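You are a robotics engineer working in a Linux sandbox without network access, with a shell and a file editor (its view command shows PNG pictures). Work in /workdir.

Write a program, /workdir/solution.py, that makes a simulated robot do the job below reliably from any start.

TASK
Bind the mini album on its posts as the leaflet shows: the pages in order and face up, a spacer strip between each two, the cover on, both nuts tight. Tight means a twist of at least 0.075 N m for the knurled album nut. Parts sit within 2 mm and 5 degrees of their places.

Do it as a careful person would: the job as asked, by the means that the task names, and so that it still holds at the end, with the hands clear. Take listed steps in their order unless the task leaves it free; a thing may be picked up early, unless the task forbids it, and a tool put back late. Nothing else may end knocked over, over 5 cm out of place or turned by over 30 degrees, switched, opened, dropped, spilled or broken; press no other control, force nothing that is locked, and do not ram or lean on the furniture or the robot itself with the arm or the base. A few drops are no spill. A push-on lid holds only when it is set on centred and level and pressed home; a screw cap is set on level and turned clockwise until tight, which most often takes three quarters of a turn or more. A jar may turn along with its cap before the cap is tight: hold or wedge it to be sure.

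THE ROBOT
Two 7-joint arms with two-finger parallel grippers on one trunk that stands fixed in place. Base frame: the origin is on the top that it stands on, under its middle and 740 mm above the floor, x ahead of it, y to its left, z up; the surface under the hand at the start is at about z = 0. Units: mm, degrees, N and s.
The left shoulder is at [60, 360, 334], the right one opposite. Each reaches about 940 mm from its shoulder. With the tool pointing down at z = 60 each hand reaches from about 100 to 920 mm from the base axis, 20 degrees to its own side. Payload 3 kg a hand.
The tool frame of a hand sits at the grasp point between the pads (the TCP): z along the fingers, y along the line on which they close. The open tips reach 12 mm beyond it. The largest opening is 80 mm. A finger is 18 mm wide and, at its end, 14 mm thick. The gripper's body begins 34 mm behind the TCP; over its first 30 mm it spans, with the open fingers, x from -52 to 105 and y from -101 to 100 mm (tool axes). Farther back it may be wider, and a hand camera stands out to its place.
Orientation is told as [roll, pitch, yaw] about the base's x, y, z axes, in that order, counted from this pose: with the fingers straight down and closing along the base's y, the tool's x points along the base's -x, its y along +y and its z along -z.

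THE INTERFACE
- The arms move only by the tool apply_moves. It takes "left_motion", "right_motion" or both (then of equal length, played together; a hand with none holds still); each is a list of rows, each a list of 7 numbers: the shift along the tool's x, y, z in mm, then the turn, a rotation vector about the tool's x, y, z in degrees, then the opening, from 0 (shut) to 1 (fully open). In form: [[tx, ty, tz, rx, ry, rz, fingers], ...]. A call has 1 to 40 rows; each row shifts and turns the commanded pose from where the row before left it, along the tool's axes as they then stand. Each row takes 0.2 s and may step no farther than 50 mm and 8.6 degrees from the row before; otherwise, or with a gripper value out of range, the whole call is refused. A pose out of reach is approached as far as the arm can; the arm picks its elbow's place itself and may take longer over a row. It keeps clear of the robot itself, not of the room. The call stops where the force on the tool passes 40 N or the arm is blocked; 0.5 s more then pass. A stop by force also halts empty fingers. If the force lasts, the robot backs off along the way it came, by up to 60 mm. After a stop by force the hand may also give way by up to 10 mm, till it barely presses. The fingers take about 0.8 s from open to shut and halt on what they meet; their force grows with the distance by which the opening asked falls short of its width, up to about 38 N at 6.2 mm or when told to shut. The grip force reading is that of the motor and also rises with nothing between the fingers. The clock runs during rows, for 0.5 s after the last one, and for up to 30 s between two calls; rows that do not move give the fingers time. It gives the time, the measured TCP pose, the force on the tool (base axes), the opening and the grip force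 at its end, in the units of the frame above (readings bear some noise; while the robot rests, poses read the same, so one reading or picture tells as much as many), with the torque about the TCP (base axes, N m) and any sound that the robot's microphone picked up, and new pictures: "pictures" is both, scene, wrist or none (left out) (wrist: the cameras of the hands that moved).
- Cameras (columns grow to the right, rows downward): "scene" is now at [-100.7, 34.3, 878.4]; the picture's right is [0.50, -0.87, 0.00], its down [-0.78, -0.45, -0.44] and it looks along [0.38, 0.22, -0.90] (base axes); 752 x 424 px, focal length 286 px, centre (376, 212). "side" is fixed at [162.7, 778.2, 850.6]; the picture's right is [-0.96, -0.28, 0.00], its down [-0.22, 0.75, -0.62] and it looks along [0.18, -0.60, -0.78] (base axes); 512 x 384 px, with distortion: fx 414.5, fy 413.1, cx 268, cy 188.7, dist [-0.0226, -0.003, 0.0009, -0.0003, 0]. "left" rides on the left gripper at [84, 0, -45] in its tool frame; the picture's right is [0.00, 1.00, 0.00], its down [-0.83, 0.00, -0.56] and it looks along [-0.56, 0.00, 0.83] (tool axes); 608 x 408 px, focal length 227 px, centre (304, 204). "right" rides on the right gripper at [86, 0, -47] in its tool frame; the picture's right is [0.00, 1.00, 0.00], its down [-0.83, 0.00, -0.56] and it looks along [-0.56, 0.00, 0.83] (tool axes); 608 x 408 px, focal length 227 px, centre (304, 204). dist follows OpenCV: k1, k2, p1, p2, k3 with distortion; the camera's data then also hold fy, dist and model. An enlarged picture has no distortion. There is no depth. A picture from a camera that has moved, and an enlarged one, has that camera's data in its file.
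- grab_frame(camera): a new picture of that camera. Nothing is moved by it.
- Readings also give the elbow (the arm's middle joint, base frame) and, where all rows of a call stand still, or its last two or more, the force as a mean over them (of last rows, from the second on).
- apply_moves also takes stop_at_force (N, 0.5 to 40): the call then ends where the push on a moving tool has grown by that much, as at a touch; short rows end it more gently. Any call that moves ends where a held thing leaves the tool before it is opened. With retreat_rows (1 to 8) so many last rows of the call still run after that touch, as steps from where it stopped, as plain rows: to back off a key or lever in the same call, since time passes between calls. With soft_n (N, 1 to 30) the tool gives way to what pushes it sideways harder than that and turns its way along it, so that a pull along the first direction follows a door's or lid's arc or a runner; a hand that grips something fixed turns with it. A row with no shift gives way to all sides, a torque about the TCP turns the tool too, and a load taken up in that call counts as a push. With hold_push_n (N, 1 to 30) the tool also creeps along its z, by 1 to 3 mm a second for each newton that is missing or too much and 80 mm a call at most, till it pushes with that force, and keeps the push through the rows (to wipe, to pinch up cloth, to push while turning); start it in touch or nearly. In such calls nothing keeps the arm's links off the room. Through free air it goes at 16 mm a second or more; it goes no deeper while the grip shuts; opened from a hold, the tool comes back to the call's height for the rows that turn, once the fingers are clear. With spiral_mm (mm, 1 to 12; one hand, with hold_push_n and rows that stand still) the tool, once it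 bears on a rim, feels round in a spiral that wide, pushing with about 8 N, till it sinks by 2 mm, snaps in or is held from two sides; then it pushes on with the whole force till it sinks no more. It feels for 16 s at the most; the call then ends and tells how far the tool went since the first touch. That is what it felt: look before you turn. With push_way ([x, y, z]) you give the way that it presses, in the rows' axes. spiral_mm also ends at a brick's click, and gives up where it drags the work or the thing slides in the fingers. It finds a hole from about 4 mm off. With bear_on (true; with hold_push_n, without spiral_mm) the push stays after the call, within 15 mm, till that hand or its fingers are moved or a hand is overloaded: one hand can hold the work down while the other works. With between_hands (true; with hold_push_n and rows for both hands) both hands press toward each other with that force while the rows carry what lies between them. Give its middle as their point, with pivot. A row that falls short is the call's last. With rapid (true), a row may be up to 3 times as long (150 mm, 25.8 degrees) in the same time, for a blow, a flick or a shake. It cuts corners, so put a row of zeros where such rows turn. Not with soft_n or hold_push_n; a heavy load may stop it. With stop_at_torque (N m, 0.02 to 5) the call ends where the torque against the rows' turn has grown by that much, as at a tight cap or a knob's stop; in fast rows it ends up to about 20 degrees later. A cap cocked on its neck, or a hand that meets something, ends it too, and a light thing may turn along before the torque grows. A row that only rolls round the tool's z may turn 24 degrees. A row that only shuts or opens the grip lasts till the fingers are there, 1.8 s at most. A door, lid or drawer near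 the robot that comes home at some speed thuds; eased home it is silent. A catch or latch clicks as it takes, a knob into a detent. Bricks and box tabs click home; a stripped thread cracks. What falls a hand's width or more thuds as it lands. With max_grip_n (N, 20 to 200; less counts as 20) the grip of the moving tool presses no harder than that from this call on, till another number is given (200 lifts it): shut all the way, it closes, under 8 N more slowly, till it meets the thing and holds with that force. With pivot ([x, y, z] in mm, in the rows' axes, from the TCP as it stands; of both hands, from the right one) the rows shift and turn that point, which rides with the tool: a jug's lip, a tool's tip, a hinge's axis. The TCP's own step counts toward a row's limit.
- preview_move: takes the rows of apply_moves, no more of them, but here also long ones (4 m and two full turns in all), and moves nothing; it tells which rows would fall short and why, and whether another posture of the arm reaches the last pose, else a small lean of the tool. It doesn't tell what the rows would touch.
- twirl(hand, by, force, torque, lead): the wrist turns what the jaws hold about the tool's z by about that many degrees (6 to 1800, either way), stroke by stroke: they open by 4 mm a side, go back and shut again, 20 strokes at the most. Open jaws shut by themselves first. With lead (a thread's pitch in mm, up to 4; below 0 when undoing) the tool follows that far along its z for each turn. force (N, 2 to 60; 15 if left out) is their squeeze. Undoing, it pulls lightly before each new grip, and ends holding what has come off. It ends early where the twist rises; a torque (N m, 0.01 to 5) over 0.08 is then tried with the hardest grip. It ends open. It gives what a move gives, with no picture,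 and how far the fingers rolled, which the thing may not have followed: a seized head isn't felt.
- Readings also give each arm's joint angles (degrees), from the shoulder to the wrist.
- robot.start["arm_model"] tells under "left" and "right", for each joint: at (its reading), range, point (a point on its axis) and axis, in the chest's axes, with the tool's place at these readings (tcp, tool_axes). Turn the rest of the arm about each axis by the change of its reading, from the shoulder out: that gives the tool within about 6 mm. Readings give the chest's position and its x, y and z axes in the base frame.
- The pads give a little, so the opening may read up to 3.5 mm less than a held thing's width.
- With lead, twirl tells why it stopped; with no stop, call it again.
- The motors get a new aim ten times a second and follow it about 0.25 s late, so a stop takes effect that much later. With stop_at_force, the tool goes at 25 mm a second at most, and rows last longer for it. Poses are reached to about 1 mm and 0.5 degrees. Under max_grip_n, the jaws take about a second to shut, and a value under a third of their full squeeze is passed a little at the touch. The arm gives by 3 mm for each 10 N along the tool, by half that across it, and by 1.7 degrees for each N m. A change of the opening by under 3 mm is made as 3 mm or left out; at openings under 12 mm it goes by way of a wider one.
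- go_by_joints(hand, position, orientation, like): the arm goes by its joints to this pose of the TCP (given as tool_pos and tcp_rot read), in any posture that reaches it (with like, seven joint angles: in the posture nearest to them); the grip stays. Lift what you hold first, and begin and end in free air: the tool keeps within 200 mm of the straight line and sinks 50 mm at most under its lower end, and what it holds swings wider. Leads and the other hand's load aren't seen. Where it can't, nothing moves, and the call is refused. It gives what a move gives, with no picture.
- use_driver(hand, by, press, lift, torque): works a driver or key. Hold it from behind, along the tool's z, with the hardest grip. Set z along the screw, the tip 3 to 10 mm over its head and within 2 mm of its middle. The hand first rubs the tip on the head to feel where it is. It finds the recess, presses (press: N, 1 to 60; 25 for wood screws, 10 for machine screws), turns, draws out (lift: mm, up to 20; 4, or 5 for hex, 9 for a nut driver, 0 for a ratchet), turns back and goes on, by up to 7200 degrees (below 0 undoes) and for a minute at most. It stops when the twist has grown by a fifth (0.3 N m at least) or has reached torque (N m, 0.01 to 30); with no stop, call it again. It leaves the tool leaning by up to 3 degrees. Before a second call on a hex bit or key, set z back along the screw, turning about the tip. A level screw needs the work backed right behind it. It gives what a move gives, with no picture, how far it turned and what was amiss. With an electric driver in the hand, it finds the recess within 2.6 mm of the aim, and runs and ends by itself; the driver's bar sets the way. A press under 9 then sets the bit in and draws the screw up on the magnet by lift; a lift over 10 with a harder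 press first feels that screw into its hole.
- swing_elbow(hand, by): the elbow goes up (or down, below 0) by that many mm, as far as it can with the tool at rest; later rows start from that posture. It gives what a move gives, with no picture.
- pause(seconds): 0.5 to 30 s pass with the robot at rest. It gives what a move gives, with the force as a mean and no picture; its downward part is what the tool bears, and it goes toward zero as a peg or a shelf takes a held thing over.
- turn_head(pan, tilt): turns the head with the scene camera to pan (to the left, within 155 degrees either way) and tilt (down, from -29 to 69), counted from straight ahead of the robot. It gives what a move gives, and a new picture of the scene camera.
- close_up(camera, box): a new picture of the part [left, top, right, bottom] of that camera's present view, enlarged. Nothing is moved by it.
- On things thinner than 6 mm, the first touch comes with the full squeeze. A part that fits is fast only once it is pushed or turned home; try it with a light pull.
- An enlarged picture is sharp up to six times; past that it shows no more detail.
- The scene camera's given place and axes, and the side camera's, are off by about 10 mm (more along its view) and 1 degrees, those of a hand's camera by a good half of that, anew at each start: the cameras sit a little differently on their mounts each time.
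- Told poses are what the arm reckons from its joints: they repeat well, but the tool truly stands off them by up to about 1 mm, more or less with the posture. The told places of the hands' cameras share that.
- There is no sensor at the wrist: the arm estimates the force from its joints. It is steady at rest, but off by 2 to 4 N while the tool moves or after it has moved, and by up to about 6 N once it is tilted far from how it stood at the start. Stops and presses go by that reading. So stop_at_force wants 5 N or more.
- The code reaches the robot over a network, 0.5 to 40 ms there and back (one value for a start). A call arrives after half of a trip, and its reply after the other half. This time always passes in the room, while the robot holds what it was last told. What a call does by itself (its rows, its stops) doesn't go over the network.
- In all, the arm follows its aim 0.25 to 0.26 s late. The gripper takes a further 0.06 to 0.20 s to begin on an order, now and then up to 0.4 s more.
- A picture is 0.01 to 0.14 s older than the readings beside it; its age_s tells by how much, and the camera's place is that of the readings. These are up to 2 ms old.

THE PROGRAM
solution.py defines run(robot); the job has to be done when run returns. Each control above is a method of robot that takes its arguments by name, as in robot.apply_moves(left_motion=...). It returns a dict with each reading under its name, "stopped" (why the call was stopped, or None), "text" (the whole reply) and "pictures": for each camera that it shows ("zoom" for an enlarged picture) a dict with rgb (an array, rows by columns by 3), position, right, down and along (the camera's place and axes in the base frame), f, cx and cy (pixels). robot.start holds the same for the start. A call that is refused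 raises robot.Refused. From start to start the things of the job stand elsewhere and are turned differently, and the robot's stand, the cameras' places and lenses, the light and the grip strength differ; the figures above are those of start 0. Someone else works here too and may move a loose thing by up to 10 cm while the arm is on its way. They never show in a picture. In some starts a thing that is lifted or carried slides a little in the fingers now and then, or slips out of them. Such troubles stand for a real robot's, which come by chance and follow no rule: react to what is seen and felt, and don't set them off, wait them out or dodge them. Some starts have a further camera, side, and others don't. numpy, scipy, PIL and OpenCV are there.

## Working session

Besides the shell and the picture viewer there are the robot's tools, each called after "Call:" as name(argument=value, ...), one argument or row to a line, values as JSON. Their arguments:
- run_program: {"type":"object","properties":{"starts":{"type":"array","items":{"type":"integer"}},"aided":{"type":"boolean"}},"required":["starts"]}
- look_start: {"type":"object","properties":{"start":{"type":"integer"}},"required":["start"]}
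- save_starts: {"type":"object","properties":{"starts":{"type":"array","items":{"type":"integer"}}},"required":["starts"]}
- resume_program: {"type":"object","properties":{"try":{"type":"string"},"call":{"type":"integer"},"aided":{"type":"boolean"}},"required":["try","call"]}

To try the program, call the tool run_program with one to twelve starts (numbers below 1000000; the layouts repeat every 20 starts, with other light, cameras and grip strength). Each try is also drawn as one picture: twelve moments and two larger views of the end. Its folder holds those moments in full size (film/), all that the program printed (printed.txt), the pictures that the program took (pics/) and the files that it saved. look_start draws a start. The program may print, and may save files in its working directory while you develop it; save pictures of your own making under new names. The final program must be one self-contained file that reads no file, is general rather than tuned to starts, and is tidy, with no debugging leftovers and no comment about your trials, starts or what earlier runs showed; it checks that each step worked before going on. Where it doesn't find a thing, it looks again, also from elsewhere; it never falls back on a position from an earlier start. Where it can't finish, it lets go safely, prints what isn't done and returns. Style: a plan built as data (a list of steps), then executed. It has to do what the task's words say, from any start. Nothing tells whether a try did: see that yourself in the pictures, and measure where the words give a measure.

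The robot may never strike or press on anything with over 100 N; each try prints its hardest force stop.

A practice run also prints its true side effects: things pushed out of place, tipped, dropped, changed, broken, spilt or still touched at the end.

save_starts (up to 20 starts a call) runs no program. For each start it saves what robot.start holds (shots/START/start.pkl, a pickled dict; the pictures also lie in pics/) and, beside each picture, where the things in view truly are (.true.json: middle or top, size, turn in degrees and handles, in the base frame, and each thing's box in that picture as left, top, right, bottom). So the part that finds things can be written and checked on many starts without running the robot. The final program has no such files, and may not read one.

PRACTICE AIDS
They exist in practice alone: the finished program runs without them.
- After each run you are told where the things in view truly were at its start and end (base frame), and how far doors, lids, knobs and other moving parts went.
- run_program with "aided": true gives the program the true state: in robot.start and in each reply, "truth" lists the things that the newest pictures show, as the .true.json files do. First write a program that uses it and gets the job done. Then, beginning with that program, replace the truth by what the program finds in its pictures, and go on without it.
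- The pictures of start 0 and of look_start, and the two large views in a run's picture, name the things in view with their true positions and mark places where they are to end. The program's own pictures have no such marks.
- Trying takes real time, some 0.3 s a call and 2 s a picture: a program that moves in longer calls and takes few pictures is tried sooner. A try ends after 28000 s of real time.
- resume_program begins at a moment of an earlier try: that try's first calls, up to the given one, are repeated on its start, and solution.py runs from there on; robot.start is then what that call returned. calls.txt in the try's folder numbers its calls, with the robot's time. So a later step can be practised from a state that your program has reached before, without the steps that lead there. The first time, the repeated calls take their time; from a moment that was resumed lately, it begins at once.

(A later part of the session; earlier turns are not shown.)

Call:
run_program(
  starts=[50000,43001,43002,43004,43006,43008,43011,43013,43017,43019],
  aided=true,
)

```text
start 50000: the program ran to its end; ended at 1631 s after 1360 calls; force stops 1, the hardest at 40 N; side effects: none; picture: runs/058_start50000/film.png
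truly, at the start (base frame, mm): blue album page middle [340.0, -20.0, 18.0], turned -90.0 degrees; spacer strip middle [335.0, 465.0, 16.0], turned 0.0 degrees; pink album page middle [255.0, 360.0, 18.0], turned -90.0 degrees; spacer strip middle [335.0, -125.0, 16.0], turned 0.0 degrees; green album page middle [425.0, 360.0, 18.0], turned -90.0 degrees; spacer strip middle [335.0, 515.0, 16.0], turned 0.0 degrees; yellow album page middle [255.0, -20.0, 18.0], turned -90.0 degrees; spacer strip middle [335.0, -175.0, 16.0], turned 0.0 degrees; purple album page middle [340.0, 360.0, 16.0], turned -90.0 degrees; rose-print album cover middle [425.0, -20.0, 16.0], turned -90.0 degrees; knurled album nut middle [380.0, 210.0, 12.0], turned -90.0 degrees; knurled album nut middle [380.0, 130.0, 12.0], turned -90.0 degrees; mini album leaflet middle [613.0, 295.0, 133.0], turned -89.0 degrees; grey craft board middle [350.0, 170.0, 7.0], turned -90.0 degrees; keepsake lid middle [590.0, -450.0, 19.0], turned -90.0 degrees; album back with posts middle [280.0, 170.0, 30.0], turned -90.0 degrees
truly, at the end (base frame, mm): blue album page middle [323.0, 92.0, 18.0], turned -86.0 degrees; spacer strip middle [345.0, 93.0, 38.0], turned 94.0 degrees; pink album page middle [324.0, 91.0, 25.0], turned -86.0 degrees; spacer strip middle [344.0, 93.0, 31.0], turned 94.0 degrees; green album page middle [326.0, 91.0, 32.0], turned -86.0 degrees; spacer strip middle [342.0, 93.0, 17.0], turned 94.0 degrees; yellow album page middle [326.0, 92.0, 39.0], turned -86.0 degrees; spacer strip middle [343.0, 93.0, 24.0], turned 94.0 degrees; purple album page middle [327.0, 92.0, 44.0], turned -86.0 degrees; rose-print album cover middle [328.0, 92.0, 49.0], turned -86.0 degrees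; knurled album nut middle [260.0, 143.0, 15.0], turned 75.0 degrees; knurled album nut middle [261.0, 123.0, 12.0], turned -75.0 degrees; keepsake box middle [345.0, -450.0, 24.0], turned -90.0 degrees; napkin middle [549.0, 785.0, 25.0], its own corners [[579.0, 877.0, 2.0], [527.0, 819.0, 10.0], [568.0, 668.0, 0.0], [619.0, 694.0, 48.0]], 18% lying open; keepsake lid middle [590.0, -450.0, 19.0], turned -90.0 degrees
The leaflet's order: blue, pink, green, yellow, purple
  Trying again: the purple slipped out of the fingers
  Trying again: the nut slipped out of the fingers
  Trying again: the nut has shifted in the fingers
  Trying again: the nut did not take the thread
  Trying again: no grip fits the nut where it lies
  Trying again: no grip fits the nut where it lies
  Trying again: no grip fits the nut where it lies
  Trying again: no grip fits the nut where it lies
  Trying again: no grip fits the nut where it lies
  Trying again: no grip fits the nut where it lies
  Trying again: no grip fits the nut where it lies
  Trying again: no grip fits the nut where it lies
  Trying again: no grip fits the nut where it lies
  Trying again: no grip fits the nut where it lies
  Trying again: no grip fits the nut where it lies
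  Trying again: no grip fits the nut where it lies
  Trying again: no grip fits the nut where it lies
  Trying again: no grip fits the nut where it lies
  Trying again: no grip fits the nut where it lies
  Trying again: no grip fits the nut where it lies
  Trying again: no grip fits the nut where it lies
  Trying again: no grip fits the nut where it lies
  Trying again: no grip fits the nut where it lies
  Trying again: no grip fits the nut where it lies
  Trying again: no grip fits the nut where it lies
  Trying again: no grip fits the nut where it lies
  Trying again: no grip fits the nut where it lies
Stopped: it went wrong too often
Not done: screw the second nut tight; make sure the first nut is still tight; clear the hands

start 43001: the program ran to its end; ended at 532 s after 339 calls; force stops 0; side effects: none; picture: runs/058_start43001/film.png
truly, at the start (base frame, mm): blue album page middle [340.0, -20.0, 18.0], turned -90.0 degrees; spacer strip middle [335.0, 465.0, 16.0], turned 0.0 degrees; pink album page middle [255.0, 360.0, 18.0], turned -90.0 degrees; spacer strip middle [335.0, -125.0, 16.0], turned 0.0 degrees; green album page middle [425.0, 360.0, 18.0], turned -90.0 degrees; spacer strip middle [335.0, 515.0, 16.0], turned 0.0 degrees; yellow album page middle [255.0, -20.0, 18.0], turned -90.0 degrees; spacer strip middle [335.0, -175.0, 16.0], turned 0.0 degrees; purple album page middle [340.0, 360.0, 16.0], turned -90.0 degrees; rose-print album cover middle [425.0, -20.0, 16.0], turned -90.0 degrees; knurled album nut middle [380.0, 210.0, 12.0], turned -90.0 degrees; knurled album nut middle [365.0, 141.0, 12.0], turned 16.0 degrees; mini album leaflet middle [608.0, 152.0, 133.0], turned -90.0 degrees; grey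 craft board middle [350.0, 170.0, 7.0], turned -90.0 degrees; album back with posts middle [280.0, 170.0, 30.0], turned -90.0 degrees; keepsake lid middle [590.0, -450.0, 19.0], turned -90.0 degrees
truly, at the end (base frame, mm): blue album page middle [286.0, 169.0, 36.0], turned -90.0 degrees; spacer strip middle [335.0, 465.0, 16.0], turned 0.0 degrees; pink album page middle [255.0, 360.0, 18.0], turned -90.0 degrees; spacer strip middle [335.0, -125.0, 16.0], turned 0.0 degrees; green album page middle [425.0, 360.0, 18.0], turned -90.0 degrees; spacer strip middle [335.0, 515.0, 16.0], turned 0.0 degrees; yellow album page middle [255.0, -20.0, 18.0], turned -90.0 degrees; spacer strip middle [335.0, -175.0, 16.0], turned 0.0 degrees; purple album page middle [340.0, 360.0, 16.0], turned -90.0 degrees; rose-print album cover middle [425.0, -20.0, 16.0], turned -90.0 degrees; knurled album nut middle [380.0, 210.0, 12.0], turned -90.0 degrees; knurled album nut middle [365.0, 141.0, 12.0], turned 16.0 degrees; keepsake box middle [345.0, -450.0, 24.0], turned -90.0 degrees; napkin middle [549.0, 785.0, 25.0], its own corners [[580.0, 877.0, 2.0], [527.0, 819.0, 10.0], [568.0, 668.0, 0.0], [619.0, 694.0, 48.0]], 18% lying open; keepsake lid middle [590.0, -450.0, 19.0], turned -90.0 degrees
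The leaflet's order: blue, pink, green, yellow, purple
  Trying again: the blue slipped out of the fingers
  Trying again: the blue is not where it was
  Trying again: the blue is not where it was
Stopped: no loose blue was found
Not done: put on page 1; put on spacer 1; put on page 2; put on spacer 2; put on page 3; put on spacer 3; put on page 4; put on spacer 4; put on page 5; put on the cover; screw the first nut tight; screw the second nut tight; make sure the first nut is still tight; clear the hands

start 43002: the program ran to its end; ended at 1353 s after 1365 calls; force stops 1, the hardest at 40 N; side effects: none; picture: runs/058_start43002/film.png
truly, at the start (base frame, mm): blue album page middle [340.0, -20.0, 18.0], turned -90.0 degrees; spacer strip middle [335.0, 465.0, 16.0], turned 0.0 degrees; pink album page middle [255.0, 360.0, 18.0], turned -90.0 degrees; spacer strip middle [335.0, -125.0, 16.0], turned 0.0 degrees; green album page middle [425.0, 360.0, 18.0], turned -90.0 degrees; spacer strip middle [335.0, 515.0, 16.0], turned 0.0 degrees; yellow album page middle [255.0, -20.0, 18.0], turned -90.0 degrees; spacer strip middle [335.0, -175.0, 16.0], turned 0.0 degrees; purple album page middle [340.0, 360.0, 16.0], turned -90.0 degrees; rose-print album cover middle [425.0, -20.0, 16.0], turned -90.0 degrees; knurled album nut middle [396.0, 220.0, 12.0], turned 76.0 degrees; knurled album nut middle [380.0, 130.0, 12.0], turned -90.0 degrees; mini album leaflet middle [619.0, 200.0, 133.0], turned -91.0 degrees; keepsake lid middle [590.0, -450.0, 19.0], turned -90.0 degrees; keepsake box middle [345.0, -450.0, 24.0], turned -90.0 degrees; grey craft board middle [350.0, 170.0, 7.0], turned -90.0 degrees
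truly, at the end (base frame, mm): blue album page middle [381.0, 96.0, 15.0], turned -108.0 degrees; spacer strip middle [399.0, 91.0, 23.0], turned 72.0 degrees; pink album page middle [381.0, 97.0, 22.0], turned -109.0 degrees; spacer strip middle [399.0, 91.0, 16.0], turned 72.0 degrees; green album page middle [382.0, 96.0, 29.0], turned -108.0 degrees; spacer strip middle [399.0, 91.0, 30.0], turned 72.0 degrees; yellow album page middle [382.0, 96.0, 36.0], turned -108.0 degrees; spacer strip middle [399.0, 90.0, 37.0], turned 72.0 degrees; purple album page middle [382.0, 96.0, 41.0], turned -108.0 degrees; rose-print album cover middle [382.0, 96.0, 44.0], turned -108.0 degrees; knurled album nut middle [298.0, 118.0, 15.0], turned 180.0 degrees; knurled album nut middle [295.0, 135.0, 15.0], turned 121.0 degrees; keepsake box middle [345.0, -450.0, 24.0], turned -90.0 degrees; napkin middle [549.0, 785.0, 25.0], its own corners [[580.0, 877.0, 2.0], [527.0, 819.0, 10.0], [568.0, 668.0, 0.0], [619.0, 694.0, 48.0]], 18% lying open; keepsake lid middle [590.0, -450.0, 19.0], turned -90.0 degrees
The leaflet's order: blue, pink, green, yellow, purple
  Trying again: the pink slipped out of the fingers
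  Trying again: the yellow slipped out of the fingers
  Trying again: the purple slipped out of the fingers
  Trying again: the nut slipped out of the fingers
  Trying again: the nut has shifted in the fingers
  Trying again: the nut did not take the thread
  Trying again: the nut is not where it was
  Trying again: the nut did not take the thread
  Trying again: no grip fits the nut where it lies
  Trying again: no grip fits the nut where it lies
  Trying again: no grip fits the nut where it lies
  Trying again: no grip fits the nut where it lies
  Trying again: no grip fits the nut where it lies
  Trying again: no grip fits the nut where it lies
  Trying again: no grip fits the nut where it lies
  Trying again: no grip fits the nut where it lies
  Trying again: no grip fits the nut where it lies
  Trying again: the nut is not where it was
  Trying again: the nut is not where it was
  Trying again: no grip fits the nut where it lies
  Trying again: the nut is not where it was
  Trying again: the nut is not where it was
  Trying again: no grip fits the nut where it lies
  Trying again: no grip fits the nut where it lies
  Trying again: the nut is not where it was
  Trying again: the nut is not where it was
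  Trying again: the nut is not where it was
Stopped: it went wrong too often
Not done: screw the first nut tight; screw the second nut tight; make sure the first nut is still tight; clear the hands

start 43004: the program ran to its end; ended at 1041 s after 907 calls; force stops 0; side effects: none; picture: runs/058_start43004/film.png
truly, at the start (base frame, mm): blue album page middle [340.0, -20.0, 18.0], turned -90.0 degrees; spacer strip middle [335.0, 465.0, 16.0], turned 0.0 degrees; pink album page middle [255.0, 360.0, 18.0], turned -90.0 degrees; spacer strip middle [335.0, -125.0, 16.0], turned 0.0 degrees; green album page middle [425.0, 360.0, 18.0], turned -90.0 degrees; spacer strip middle [335.0, 515.0, 16.0], turned 0.0 degrees; yellow album page middle [255.0, -20.0, 18.0], turned -90.0 degrees; spacer strip middle [335.0, -175.0, 16.0], turned 0.0 degrees; purple album page middle [340.0, 360.0, 16.0], turned -90.0 degrees; rose-print album cover middle [425.0, -20.0, 16.0], turned -90.0 degrees; knurled album nut middle [380.0, 210.0, 12.0], turned -90.0 degrees; knurled album nut middle [380.0, 130.0, 12.0], turned -90.0 degrees; mini album leaflet middle [609.0, 150.0, 133.0], turned -90.0 degrees; keepsake lid middle [590.0, -450.0, 19.0], turned -90.0 degrees; grey craft board middle [350.0, 170.0, 7.0], turned -90.0 degrees; album back with posts middle [280.0, 170.0, 30.0], turned -90.0 degrees
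truly, at the end (base frame, mm): blue album page middle [279.0, 170.0, 15.0], turned -90.0 degrees; spacer strip middle [298.0, 171.0, 16.0], turned 90.0 degrees; pink album page middle [280.0, 171.0, 22.0], turned -90.0 degrees; spacer strip middle [298.0, 170.0, 30.0], turned 90.0 degrees; green album page middle [280.0, 171.0, 29.0], turned -90.0 degrees; spacer strip middle [298.0, 171.0, 23.0], turned 90.0 degrees; yellow album page middle [279.0, 171.0, 36.0], turned -90.0 degrees; spacer strip middle [298.0, 171.0, 37.0], turned 90.0 degrees; purple album page middle [277.0, 172.0, 47.0], turned -93.0 degrees; rose-print album cover middle [425.0, -20.0, 16.0], turned -90.0 degrees; knurled album nut middle [380.0, 210.0, 12.0], turned -90.0 degrees; knurled album nut middle [380.0, 130.0, 12.0], turned -90.0 degrees; keepsake box middle [345.0, -450.0, 24.0], turned -90.0 degrees; napkin middle [549.0, 785.0, 25.0], its own corners [[580.0, 877.0, 2.0], [527.0, 819.0, 10.0], [568.0, 668.0, 0.0], [619.0, 694.0, 48.0]], 18% lying open; keepsake lid middle [590.0, -450.0, 19.0], turned -90.0 degrees
The leaflet's order: blue, pink, green, yellow, purple
  Trying again: the pink slipped out of the fingers
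  Trying again: the fingers did not get hold of the pink
  Trying again: the pink is not where it was
  Trying again: the green slipped out of the fingers
  Trying again: the yellow slipped out of the fingers
  Trying again: the spacer slipped out of the fingers
Stopped: the purple does not lie flat on the stack
Not done: put on page 5; put on the cover; screw the first nut tight; screw the second nut tight; make sure the first nut is still tight; clear the hands

start 43006: the program ran to its end; ended at 1358 s after 1309 calls; force stops 0; side effects: none; picture: runs/058_start43006/film.png
truly, at the start (base frame, mm): blue album page middle [290.0, 80.0, 18.0], turned -90.0 degrees; spacer strip middle [285.0, 565.0, 16.0], turned 0.0 degrees; pink album page middle [205.0, 460.0, 18.0], turned -90.0 degrees; spacer strip middle [285.0, -25.0, 16.0], turned 0.0 degrees; green album page middle [375.0, 460.0, 18.0], turned -90.0 degrees; spacer strip middle [285.0, 615.0, 16.0], turned 0.0 degrees; yellow album page middle [205.0, 80.0, 18.0], turned -90.0 degrees; spacer strip middle [285.0, -75.0, 16.0], turned 0.0 degrees; purple album page middle [290.0, 460.0, 16.0], turned -90.0 degrees; rose-print album cover middle [375.0, 80.0, 16.0], turned -90.0 degrees; knurled album nut middle [330.0, 310.0, 12.0], turned -90.0 degrees; knurled album nut middle [330.0, 230.0, 12.0], turned -90.0 degrees; mini album leaflet middle [564.0, 252.0, 133.0], turned -92.0 degrees; keepsake lid middle [540.0, -350.0, 19.0], turned -90.0 degrees; grey craft board middle [300.0, 270.0, 7.0], turned -90.0 degrees; album back with posts middle [230.0, 270.0, 30.0], turned -90.0 degrees
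truly, at the end (base frame, mm): blue album page middle [229.0, 271.0, 15.0], turned -90.0 degrees; spacer strip middle [248.0, 271.0, 30.0], turned 90.0 degrees; pink album page middle [230.0, 271.0, 22.0], turned -90.0 degrees; spacer strip middle [248.0, 271.0, 16.0], turned 90.0 degrees; green album page middle [230.0, 271.0, 29.0], turned -90.0 degrees; spacer strip middle [248.0, 271.0, 37.0], turned 90.0 degrees; yellow album page middle [230.0, 271.0, 36.0], turned -90.0 degrees; spacer strip middle [248.0, 271.0, 23.0], turned 90.0 degrees; purple album page middle [230.0, 272.0, 41.0], turned -90.0 degrees; rose-print album cover middle [230.0, 271.0, 44.0], turned -90.0 degrees; knurled album nut middle [248.0, 311.0, 57.0], turned -68.0 degrees; knurled album nut middle [248.0, 231.0, 57.0], turned -45.0 degrees; keepsake box middle [295.0, -350.0, 24.0], turned -90.0 degrees; napkin middle [499.0, 885.0, 25.0], its own corners [[530.0, 977.0, 2.0], [477.0, 919.0, 10.0], [518.0, 768.0, 0.0], [569.0, 794.0, 48.0]], 18% lying open
The leaflet's order: blue, pink, green, yellow, purple
  Trying again: the blue slipped out of the fingers
  Trying again: the pink slipped out of the fingers
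  Trying again: the spacer slipped out of the fingers
  Trying again: no grip fits the spacer where it lies
  Trying again: the yellow slipped out of the fingers
  Trying again: the spacer slipped out of the fingers
  Trying again: the nut is not where it was
  Trying again: the fingers did not get hold of the nut
  Trying again: the nut slipped out of the fingers
  Trying again: the nut slipped out of the fingers
The album is bound.

start 43008: the program ran to its end; ended at 493 s after 471 calls; force stops 0; side effects: none; picture: runs/058_start43008/film.png
truly, at the start (base frame, mm): blue album page middle [340.0, 80.0, 18.0], turned -90.0 degrees; spacer strip middle [335.0, 565.0, 16.0], turned 0.0 degrees; pink album page middle [255.0, 460.0, 18.0], turned -90.0 degrees; spacer strip middle [335.0, -25.0, 16.0], turned 0.0 degrees; green album page middle [425.0, 460.0, 18.0], turned -90.0 degrees; spacer strip middle [335.0, 615.0, 16.0], turned 0.0 degrees; yellow album page middle [255.0, 80.0, 18.0], turned -90.0 degrees; spacer strip middle [335.0, -75.0, 16.0], turned 0.0 degrees; purple album page middle [340.0, 460.0, 16.0], turned -90.0 degrees; rose-print album cover middle [425.0, 80.0, 16.0], turned -90.0 degrees; knurled album nut middle [367.0, 316.0, 12.0], turned -117.0 degrees; knurled album nut middle [380.0, 230.0, 12.0], turned -90.0 degrees; mini album leaflet middle [612.0, 253.0, 133.0], turned -90.0 degrees; grey craft board middle [350.0, 270.0, 7.0], turned -90.0 degrees; album back with posts middle [280.0, 270.0, 30.0], turned -90.0 degrees; keepsake lid middle [590.0, -350.0, 19.0], turned -90.0 degrees
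truly, at the end (base frame, mm): blue album page middle [279.0, 270.0, 15.0], turned -90.0 degrees; spacer strip middle [335.0, 565.0, 16.0], turned 0.0 degrees; pink album page middle [268.0, 272.0, 22.0], turned -90.0 degrees; spacer strip middle [299.0, 271.0, 16.0], turned 90.0 degrees; green album page middle [425.0, 460.0, 18.0], turned -90.0 degrees; spacer strip middle [335.0, 615.0, 16.0], turned 0.0 degrees; yellow album page middle [255.0, 80.0, 18.0], turned -90.0 degrees; spacer strip middle [335.0, -75.0, 16.0], turned 0.0 degrees; purple album page middle [340.0, 460.0, 16.0], turned -90.0 degrees; rose-print album cover middle [425.0, 80.0, 16.0], turned -90.0 degrees; knurled album nut middle [367.0, 316.0, 12.0], turned -117.0 degrees; knurled album nut middle [380.0, 230.0, 12.0], turned -90.0 degrees; keepsake box middle [345.0, -350.0, 24.0], turned -90.0 degrees; napkin middle [549.0, 885.0, 25.0], its own corners [[580.0, 977.0, 2.0], [527.0, 919.0, 10.0], [568.0, 768.0, 0.0], [619.0, 794.0, 48.0]], 18% lying open
The leaflet's order: blue, pink, green, yellow, purple
  Trying again: the blue slipped out of the fingers
Stopped: the pink does not lie flat on the stack
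Not done: put on page 2; put on spacer 2; put on page 3; put on spacer 3; put on page 4; put on spacer 4; put on page 5; put on the cover; screw the first nut tight; screw the second nut tight; make sure the first nut is still tight; clear the hands

start 43011: the program ran to its end; ended at 687 s after 564 calls; force stops 0; side effects: none; picture: runs/058_start43011/film.png
truly, at the start (base frame, mm): blue album page middle [340.0, -20.0, 18.0], turned -90.0 degrees; spacer strip middle [335.0, 465.0, 16.0], turned 0.0 degrees; pink album page middle [255.0, 360.0, 18.0], turned -90.0 degrees; spacer strip middle [335.0, -125.0, 16.0], turned 0.0 degrees; green album page middle [425.0, 360.0, 18.0], turned -90.0 degrees; spacer strip middle [335.0, 515.0, 16.0], turned 0.0 degrees; yellow album page middle [255.0, -20.0, 18.0], turned -90.0 degrees; spacer strip middle [335.0, -175.0, 16.0], turned 0.0 degrees; purple album page middle [340.0, 360.0, 16.0], turned -90.0 degrees; rose-print album cover middle [425.0, -20.0, 16.0], turned -90.0 degrees; knurled album nut middle [364.0, 217.0, 12.0], turned -89.0 degrees; knurled album nut middle [380.0, 130.0, 12.0], turned -90.0 degrees; mini album leaflet middle [616.0, 136.0, 133.0], turned -91.0 degrees; keepsake lid middle [590.0, -450.0, 19.0], turned -90.0 degrees; keepsake box middle [345.0, -450.0, 24.0], turned -90.0 degrees; grey craft board middle [350.0, 170.0, 7.0], turned -90.0 degrees
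truly, at the end (base frame, mm): blue album page middle [280.0, 171.0, 15.0], turned -90.0 degrees; spacer strip middle [298.0, 170.0, 30.0], turned 90.0 degrees; pink album page middle [279.0, 170.0, 22.0], turned -90.0 degrees; spacer strip middle [335.0, -125.0, 16.0], turned 0.0 degrees; green album page middle [280.0, 170.0, 29.0], turned -90.0 degrees; spacer strip middle [298.0, 171.0, 23.0], turned 90.0 degrees; yellow album page middle [267.0, 172.0, 36.0], turned -88.0 degrees; spacer strip middle [298.0, 170.0, 16.0], turned 90.0 degrees; purple album page middle [340.0, 360.0, 16.0], turned -90.0 degrees; rose-print album cover middle [425.0, -20.0, 16.0], turned -90.0 degrees; knurled album nut middle [364.0, 217.0, 12.0], turned -89.0 degrees; knurled album nut middle [380.0, 130.0, 12.0], turned -90.0 degrees; keepsake box middle [345.0, -450.0, 24.0], turned -90.0 degrees; napkin middle [549.0, 785.0, 25.0], its own corners [[579.0, 877.0, 2.0], [527.0, 819.0, 10.0], [568.0, 668.0, 0.0], [619.0, 694.0, 48.0]], 18% lying open; keepsake lid middle [590.0, -450.0, 19.0], turned -90.0 degrees
The leaflet's order: blue, pink, green, yellow, purple
Stopped: the yellow does not lie flat on the stack
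Not done: put on page 4; put on spacer 4; put on page 5; put on the cover; screw the first nut tight; screw the second nut tight; make sure the first nut is still tight; clear the hands

start 43013: the program ran to its end; ended at 320 s after 204 calls; force stops 0; side effects: none; picture: runs/058_start43013/film.png
truly, at the start (base frame, mm): blue album page middle [340.0, -20.0, 18.0], turned -90.0 degrees; spacer strip middle [335.0, 465.0, 16.0], turned 0.0 degrees; pink album page middle [255.0, 360.0, 18.0], turned -90.0 degrees; spacer strip middle [335.0, -125.0, 16.0], turned 0.0 degrees; green album page middle [425.0, 360.0, 18.0], turned -90.0 degrees; spacer strip middle [335.0, 515.0, 16.0], turned 0.0 degrees; yellow album page middle [255.0, -20.0, 18.0], turned -90.0 degrees; spacer strip middle [335.0, -175.0, 16.0], turned 0.0 degrees; purple album page middle [340.0, 360.0, 16.0], turned -90.0 degrees; rose-print album cover middle [425.0, -20.0, 16.0], turned -90.0 degrees; knurled album nut middle [380.0, 210.0, 12.0], turned -90.0 degrees; knurled album nut middle [377.0, 147.0, 12.0], turned -170.0 degrees; mini album leaflet middle [612.0, 166.0, 133.0], turned -90.0 degrees; grey craft board middle [350.0, 170.0, 7.0], turned -90.0 degrees; keepsake lid middle [590.0, -450.0, 19.0], turned -90.0 degrees; album back with posts middle [280.0, 170.0, 30.0], turned -90.0 degrees
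truly, at the end (base frame, mm): blue album page middle [286.0, 170.0, 36.0], turned -90.0 degrees; spacer strip middle [335.0, 465.0, 16.0], turned 0.0 degrees; pink album page middle [255.0, 360.0, 18.0], turned -90.0 degrees; spacer strip middle [335.0, -125.0, 16.0], turned 0.0 degrees; green album page middle [425.0, 360.0, 18.0], turned -90.0 degrees; spacer strip middle [335.0, 515.0, 16.0], turned 0.0 degrees; yellow album page middle [255.0, -20.0, 18.0], turned -90.0 degrees; spacer strip middle [335.0, -175.0, 16.0], turned 0.0 degrees; purple album page middle [340.0, 360.0, 16.0], turned -90.0 degrees; rose-print album cover middle [425.0, -20.0, 16.0], turned -90.0 degrees; knurled album nut middle [380.0, 210.0, 12.0], turned -90.0 degrees; knurled album nut middle [377.0, 147.0, 12.0], turned -170.0 degrees; keepsake box middle [345.0, -450.0, 24.0], turned -90.0 degrees; napkin middle [549.0, 785.0, 25.0], its own corners [[580.0, 877.0, 2.0], [527.0, 819.0, 10.0], [568.0, 668.0, 0.0], [619.0, 694.0, 48.0]], 18% lying open; keepsake lid middle [590.0, -450.0, 19.0], turned -90.0 degrees
The leaflet's order: blue, pink, green, yellow, purple
  Trying again: the blue slipped out of the fingers
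Stopped: no loose blue was found
Not done: put on page 1; put on spacer 1; put on page 2; put on spacer 2; put on page 3; put on spacer 3; put on page 4; put on spacer 4; put on page 5; put on the cover; screw the first nut tight; screw the second nut tight; make sure the first nut is still tight; clear the hands

start 43017: the program ran to its end; ended at 1267 s after 1221 calls; force stops 0; side effects: none; picture: runs/058_start43017/film.png
truly, at the start (base frame, mm): blue album page middle [290.0, 30.0, 18.0], turned -90.0 degrees; spacer strip middle [285.0, 515.0, 16.0], turned 0.0 degrees; pink album page middle [205.0, 410.0, 18.0], turned -90.0 degrees; spacer strip middle [285.0, -75.0, 16.0], turned 0.0 degrees; green album page middle [375.0, 410.0, 18.0], turned -90.0 degrees; spacer strip middle [285.0, 565.0, 16.0], turned 0.0 degrees; yellow album page middle [205.0, 30.0, 18.0], turned -90.0 degrees; spacer strip middle [285.0, -125.0, 16.0], turned 0.0 degrees; purple album page middle [290.0, 410.0, 16.0], turned -90.0 degrees; rose-print album cover middle [375.0, 30.0, 16.0], turned -90.0 degrees; knurled album nut middle [330.0, 260.0, 12.0], turned -90.0 degrees; knurled album nut middle [312.0, 198.0, 12.0], turned -24.0 degrees; mini album leaflet middle [570.0, 230.0, 133.0], turned -89.0 degrees; grey craft board middle [300.0, 220.0, 7.0], turned -90.0 degrees; album back with posts middle [230.0, 220.0, 30.0], turned -90.0 degrees; keepsake lid middle [540.0, -400.0, 19.0], turned -90.0 degrees
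truly, at the end (base frame, mm): blue album page middle [230.0, 220.0, 15.0], turned -90.0 degrees; spacer strip middle [248.0, 221.0, 16.0], turned 90.0 degrees; pink album page middle [229.0, 220.0, 22.0], turned -90.0 degrees; spacer strip middle [248.0, 220.0, 30.0], turned 90.0 degrees; green album page middle [229.0, 220.0, 29.0], turned -90.0 degrees; spacer strip middle [248.0, 220.0, 37.0], turned 90.0 degrees; yellow album page middle [229.0, 220.0, 36.0], turned -90.0 degrees; spacer strip middle [248.0, 220.0, 23.0], turned 90.0 degrees; purple album page middle [230.0, 220.0, 41.0], turned -90.0 degrees; rose-print album cover middle [230.0, 220.0, 44.0], turned -90.0 degrees; knurled album nut middle [248.0, 181.0, 57.0], turned -89.0 degrees; knurled album nut middle [248.0, 261.0, 57.0], turned -12.0 degrees; keepsake box middle [295.0, -400.0, 24.0], turned -90.0 degrees; napkin middle [499.0, 835.0, 25.0], its own corners [[530.0, 927.0, 2.0], [477.0, 869.0, 10.0], [518.0, 718.0, 0.0], [569.0, 744.0, 48.0]], 18% lying open; keepsake lid middle [540.0, -400.0, 19.0], turned -90.0 degrees
The leaflet's order: blue, pink, green, yellow, purple
  Trying again: the spacer slipped out of the fingers
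  Trying again: the spacer slipped out of the fingers
  Trying again: the purple slipped out of the fingers
  Trying again: the nut has shifted in the fingers
The album is bound.

start 43019: the program ran to its end; ended at 1990 s after 2324 calls; force stops 3, the hardest at 46 N; side effects: album back tipped; picture: runs/058_start43019/film.png
truly, at the start (base frame, mm): blue album page middle [290.0, -120.0, 18.0], turned -90.0 degrees; spacer strip middle [285.0, 365.0, 16.0], turned 0.0 degrees; pink album page middle [205.0, 260.0, 18.0], turned -90.0 degrees; spacer strip middle [285.0, -225.0, 16.0], turned 0.0 degrees; green album page middle [375.0, 260.0, 18.0], turned -90.0 degrees; spacer strip middle [285.0, 415.0, 16.0], turned 0.0 degrees; yellow album page middle [205.0, -120.0, 18.0], turned -90.0 degrees; spacer strip middle [285.0, -275.0, 16.0], turned 0.0 degrees; purple album page middle [290.0, 260.0, 16.0], turned -90.0 degrees; rose-print album cover middle [375.0, -120.0, 16.0], turned -90.0 degrees; knurled album nut middle [330.0, 110.0, 12.0], turned -90.0 degrees; knurled album nut middle [330.0, 30.0, 12.0], turned -90.0 degrees; mini album leaflet middle [563.0, 53.0, 133.0], turned -90.0 degrees; grey craft board middle [300.0, 70.0, 7.0], turned -90.0 degrees; album back with posts middle [230.0, 70.0, 30.0], turned -90.0 degrees; keepsake box middle [295.0, -550.0, 24.0], turned -90.0 degrees
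truly, at the end (base frame, mm): blue album page middle [356.0, -12.0, 36.0], turned 152.0 degrees; spacer strip middle [351.0, -21.0, 17.0], turned 152.0 degrees; pink album page middle [352.0, -19.0, 36.0], turned 152.0 degrees; spacer strip middle [342.0, -39.0, 19.0], turned -33.0 degrees; green album page middle [348.0, -26.0, 36.0], turned 151.0 degrees; spacer strip middle [356.0, -14.0, 17.0], turned -28.0 degrees; yellow album page middle [344.0, -32.0, 36.0], turned 151.0 degrees; spacer strip middle [347.0, -28.0, 18.0], turned -29.0 degrees; purple album page middle [339.0, -41.0, 37.0], turned 146.0 degrees; rose-print album cover middle [338.0, -44.0, 38.0], turned 146.0 degrees; knurled album nut middle [254.0, 125.0, 12.0], turned 24.0 degrees; knurled album nut middle [301.0, -32.0, 17.0], turned 153.0 degrees; keepsake box middle [295.0, -550.0, 24.0], turned -90.0 degrees; napkin middle [499.0, 685.0, 25.0], its own corners [[529.0, 777.0, 2.0], [477.0, 719.0, 10.0], [518.0, 568.0, 0.0], [569.0, 594.0, 48.0]], 18% lying open; keepsake lid middle [540.0, -550.0, 19.0], turned -90.0 degrees
The leaflet's order: blue, pink, green, yellow, purple
  Trying again: the blue slipped out of the fingers
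  Trying again: the yellow slipped out of the fingers
  Trying again: the cover slipped out of the fingers
  Trying again: the nut slipped out of the fingers
  Trying again: the fingers did not get hold of the nut
  Trying again: no grip fits the nut where it lies
  Trying again: the nut slipped out of the fingers
  Trying again: the nut does not slip over its post
  Trying again: the nut did not take the thread
  Trying again: no grip fits the nut where it lies
  Trying again: no grip fits the nut where it lies
  Trying again: no grip fits the nut where it lies
  Trying again: no grip fits the nut where it lies
  Trying again: no grip fits the nut where it lies
  Trying again: no grip fits the nut where it lies
  Trying again: no grip fits the nut where it lies
  Trying again: no grip fits the nut where it lies
  Trying again: the nut is not where it was
  Trying again: no grip fits the nut where it lies
  Trying again: no grip fits the nut where it lies
  Trying again: the nut is not where it was
  Trying again: no grip fits the nut where it lies
  Trying again: no grip fits the nut where it lies
  Trying again: no grip fits the nut where it lies
  Trying again: no grip fits the nut where it lies
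  Trying again: no grip fits the nut where it lies
  Trying again: no grip fits the nut where it lies
  Trying again: no grip fits the nut where it lies
  Trying again: no grip fits the nut where it lies
Stopped: it went wrong too often
Not done: screw the second nut tight; make sure the first nut is still tight; clear the hands
```

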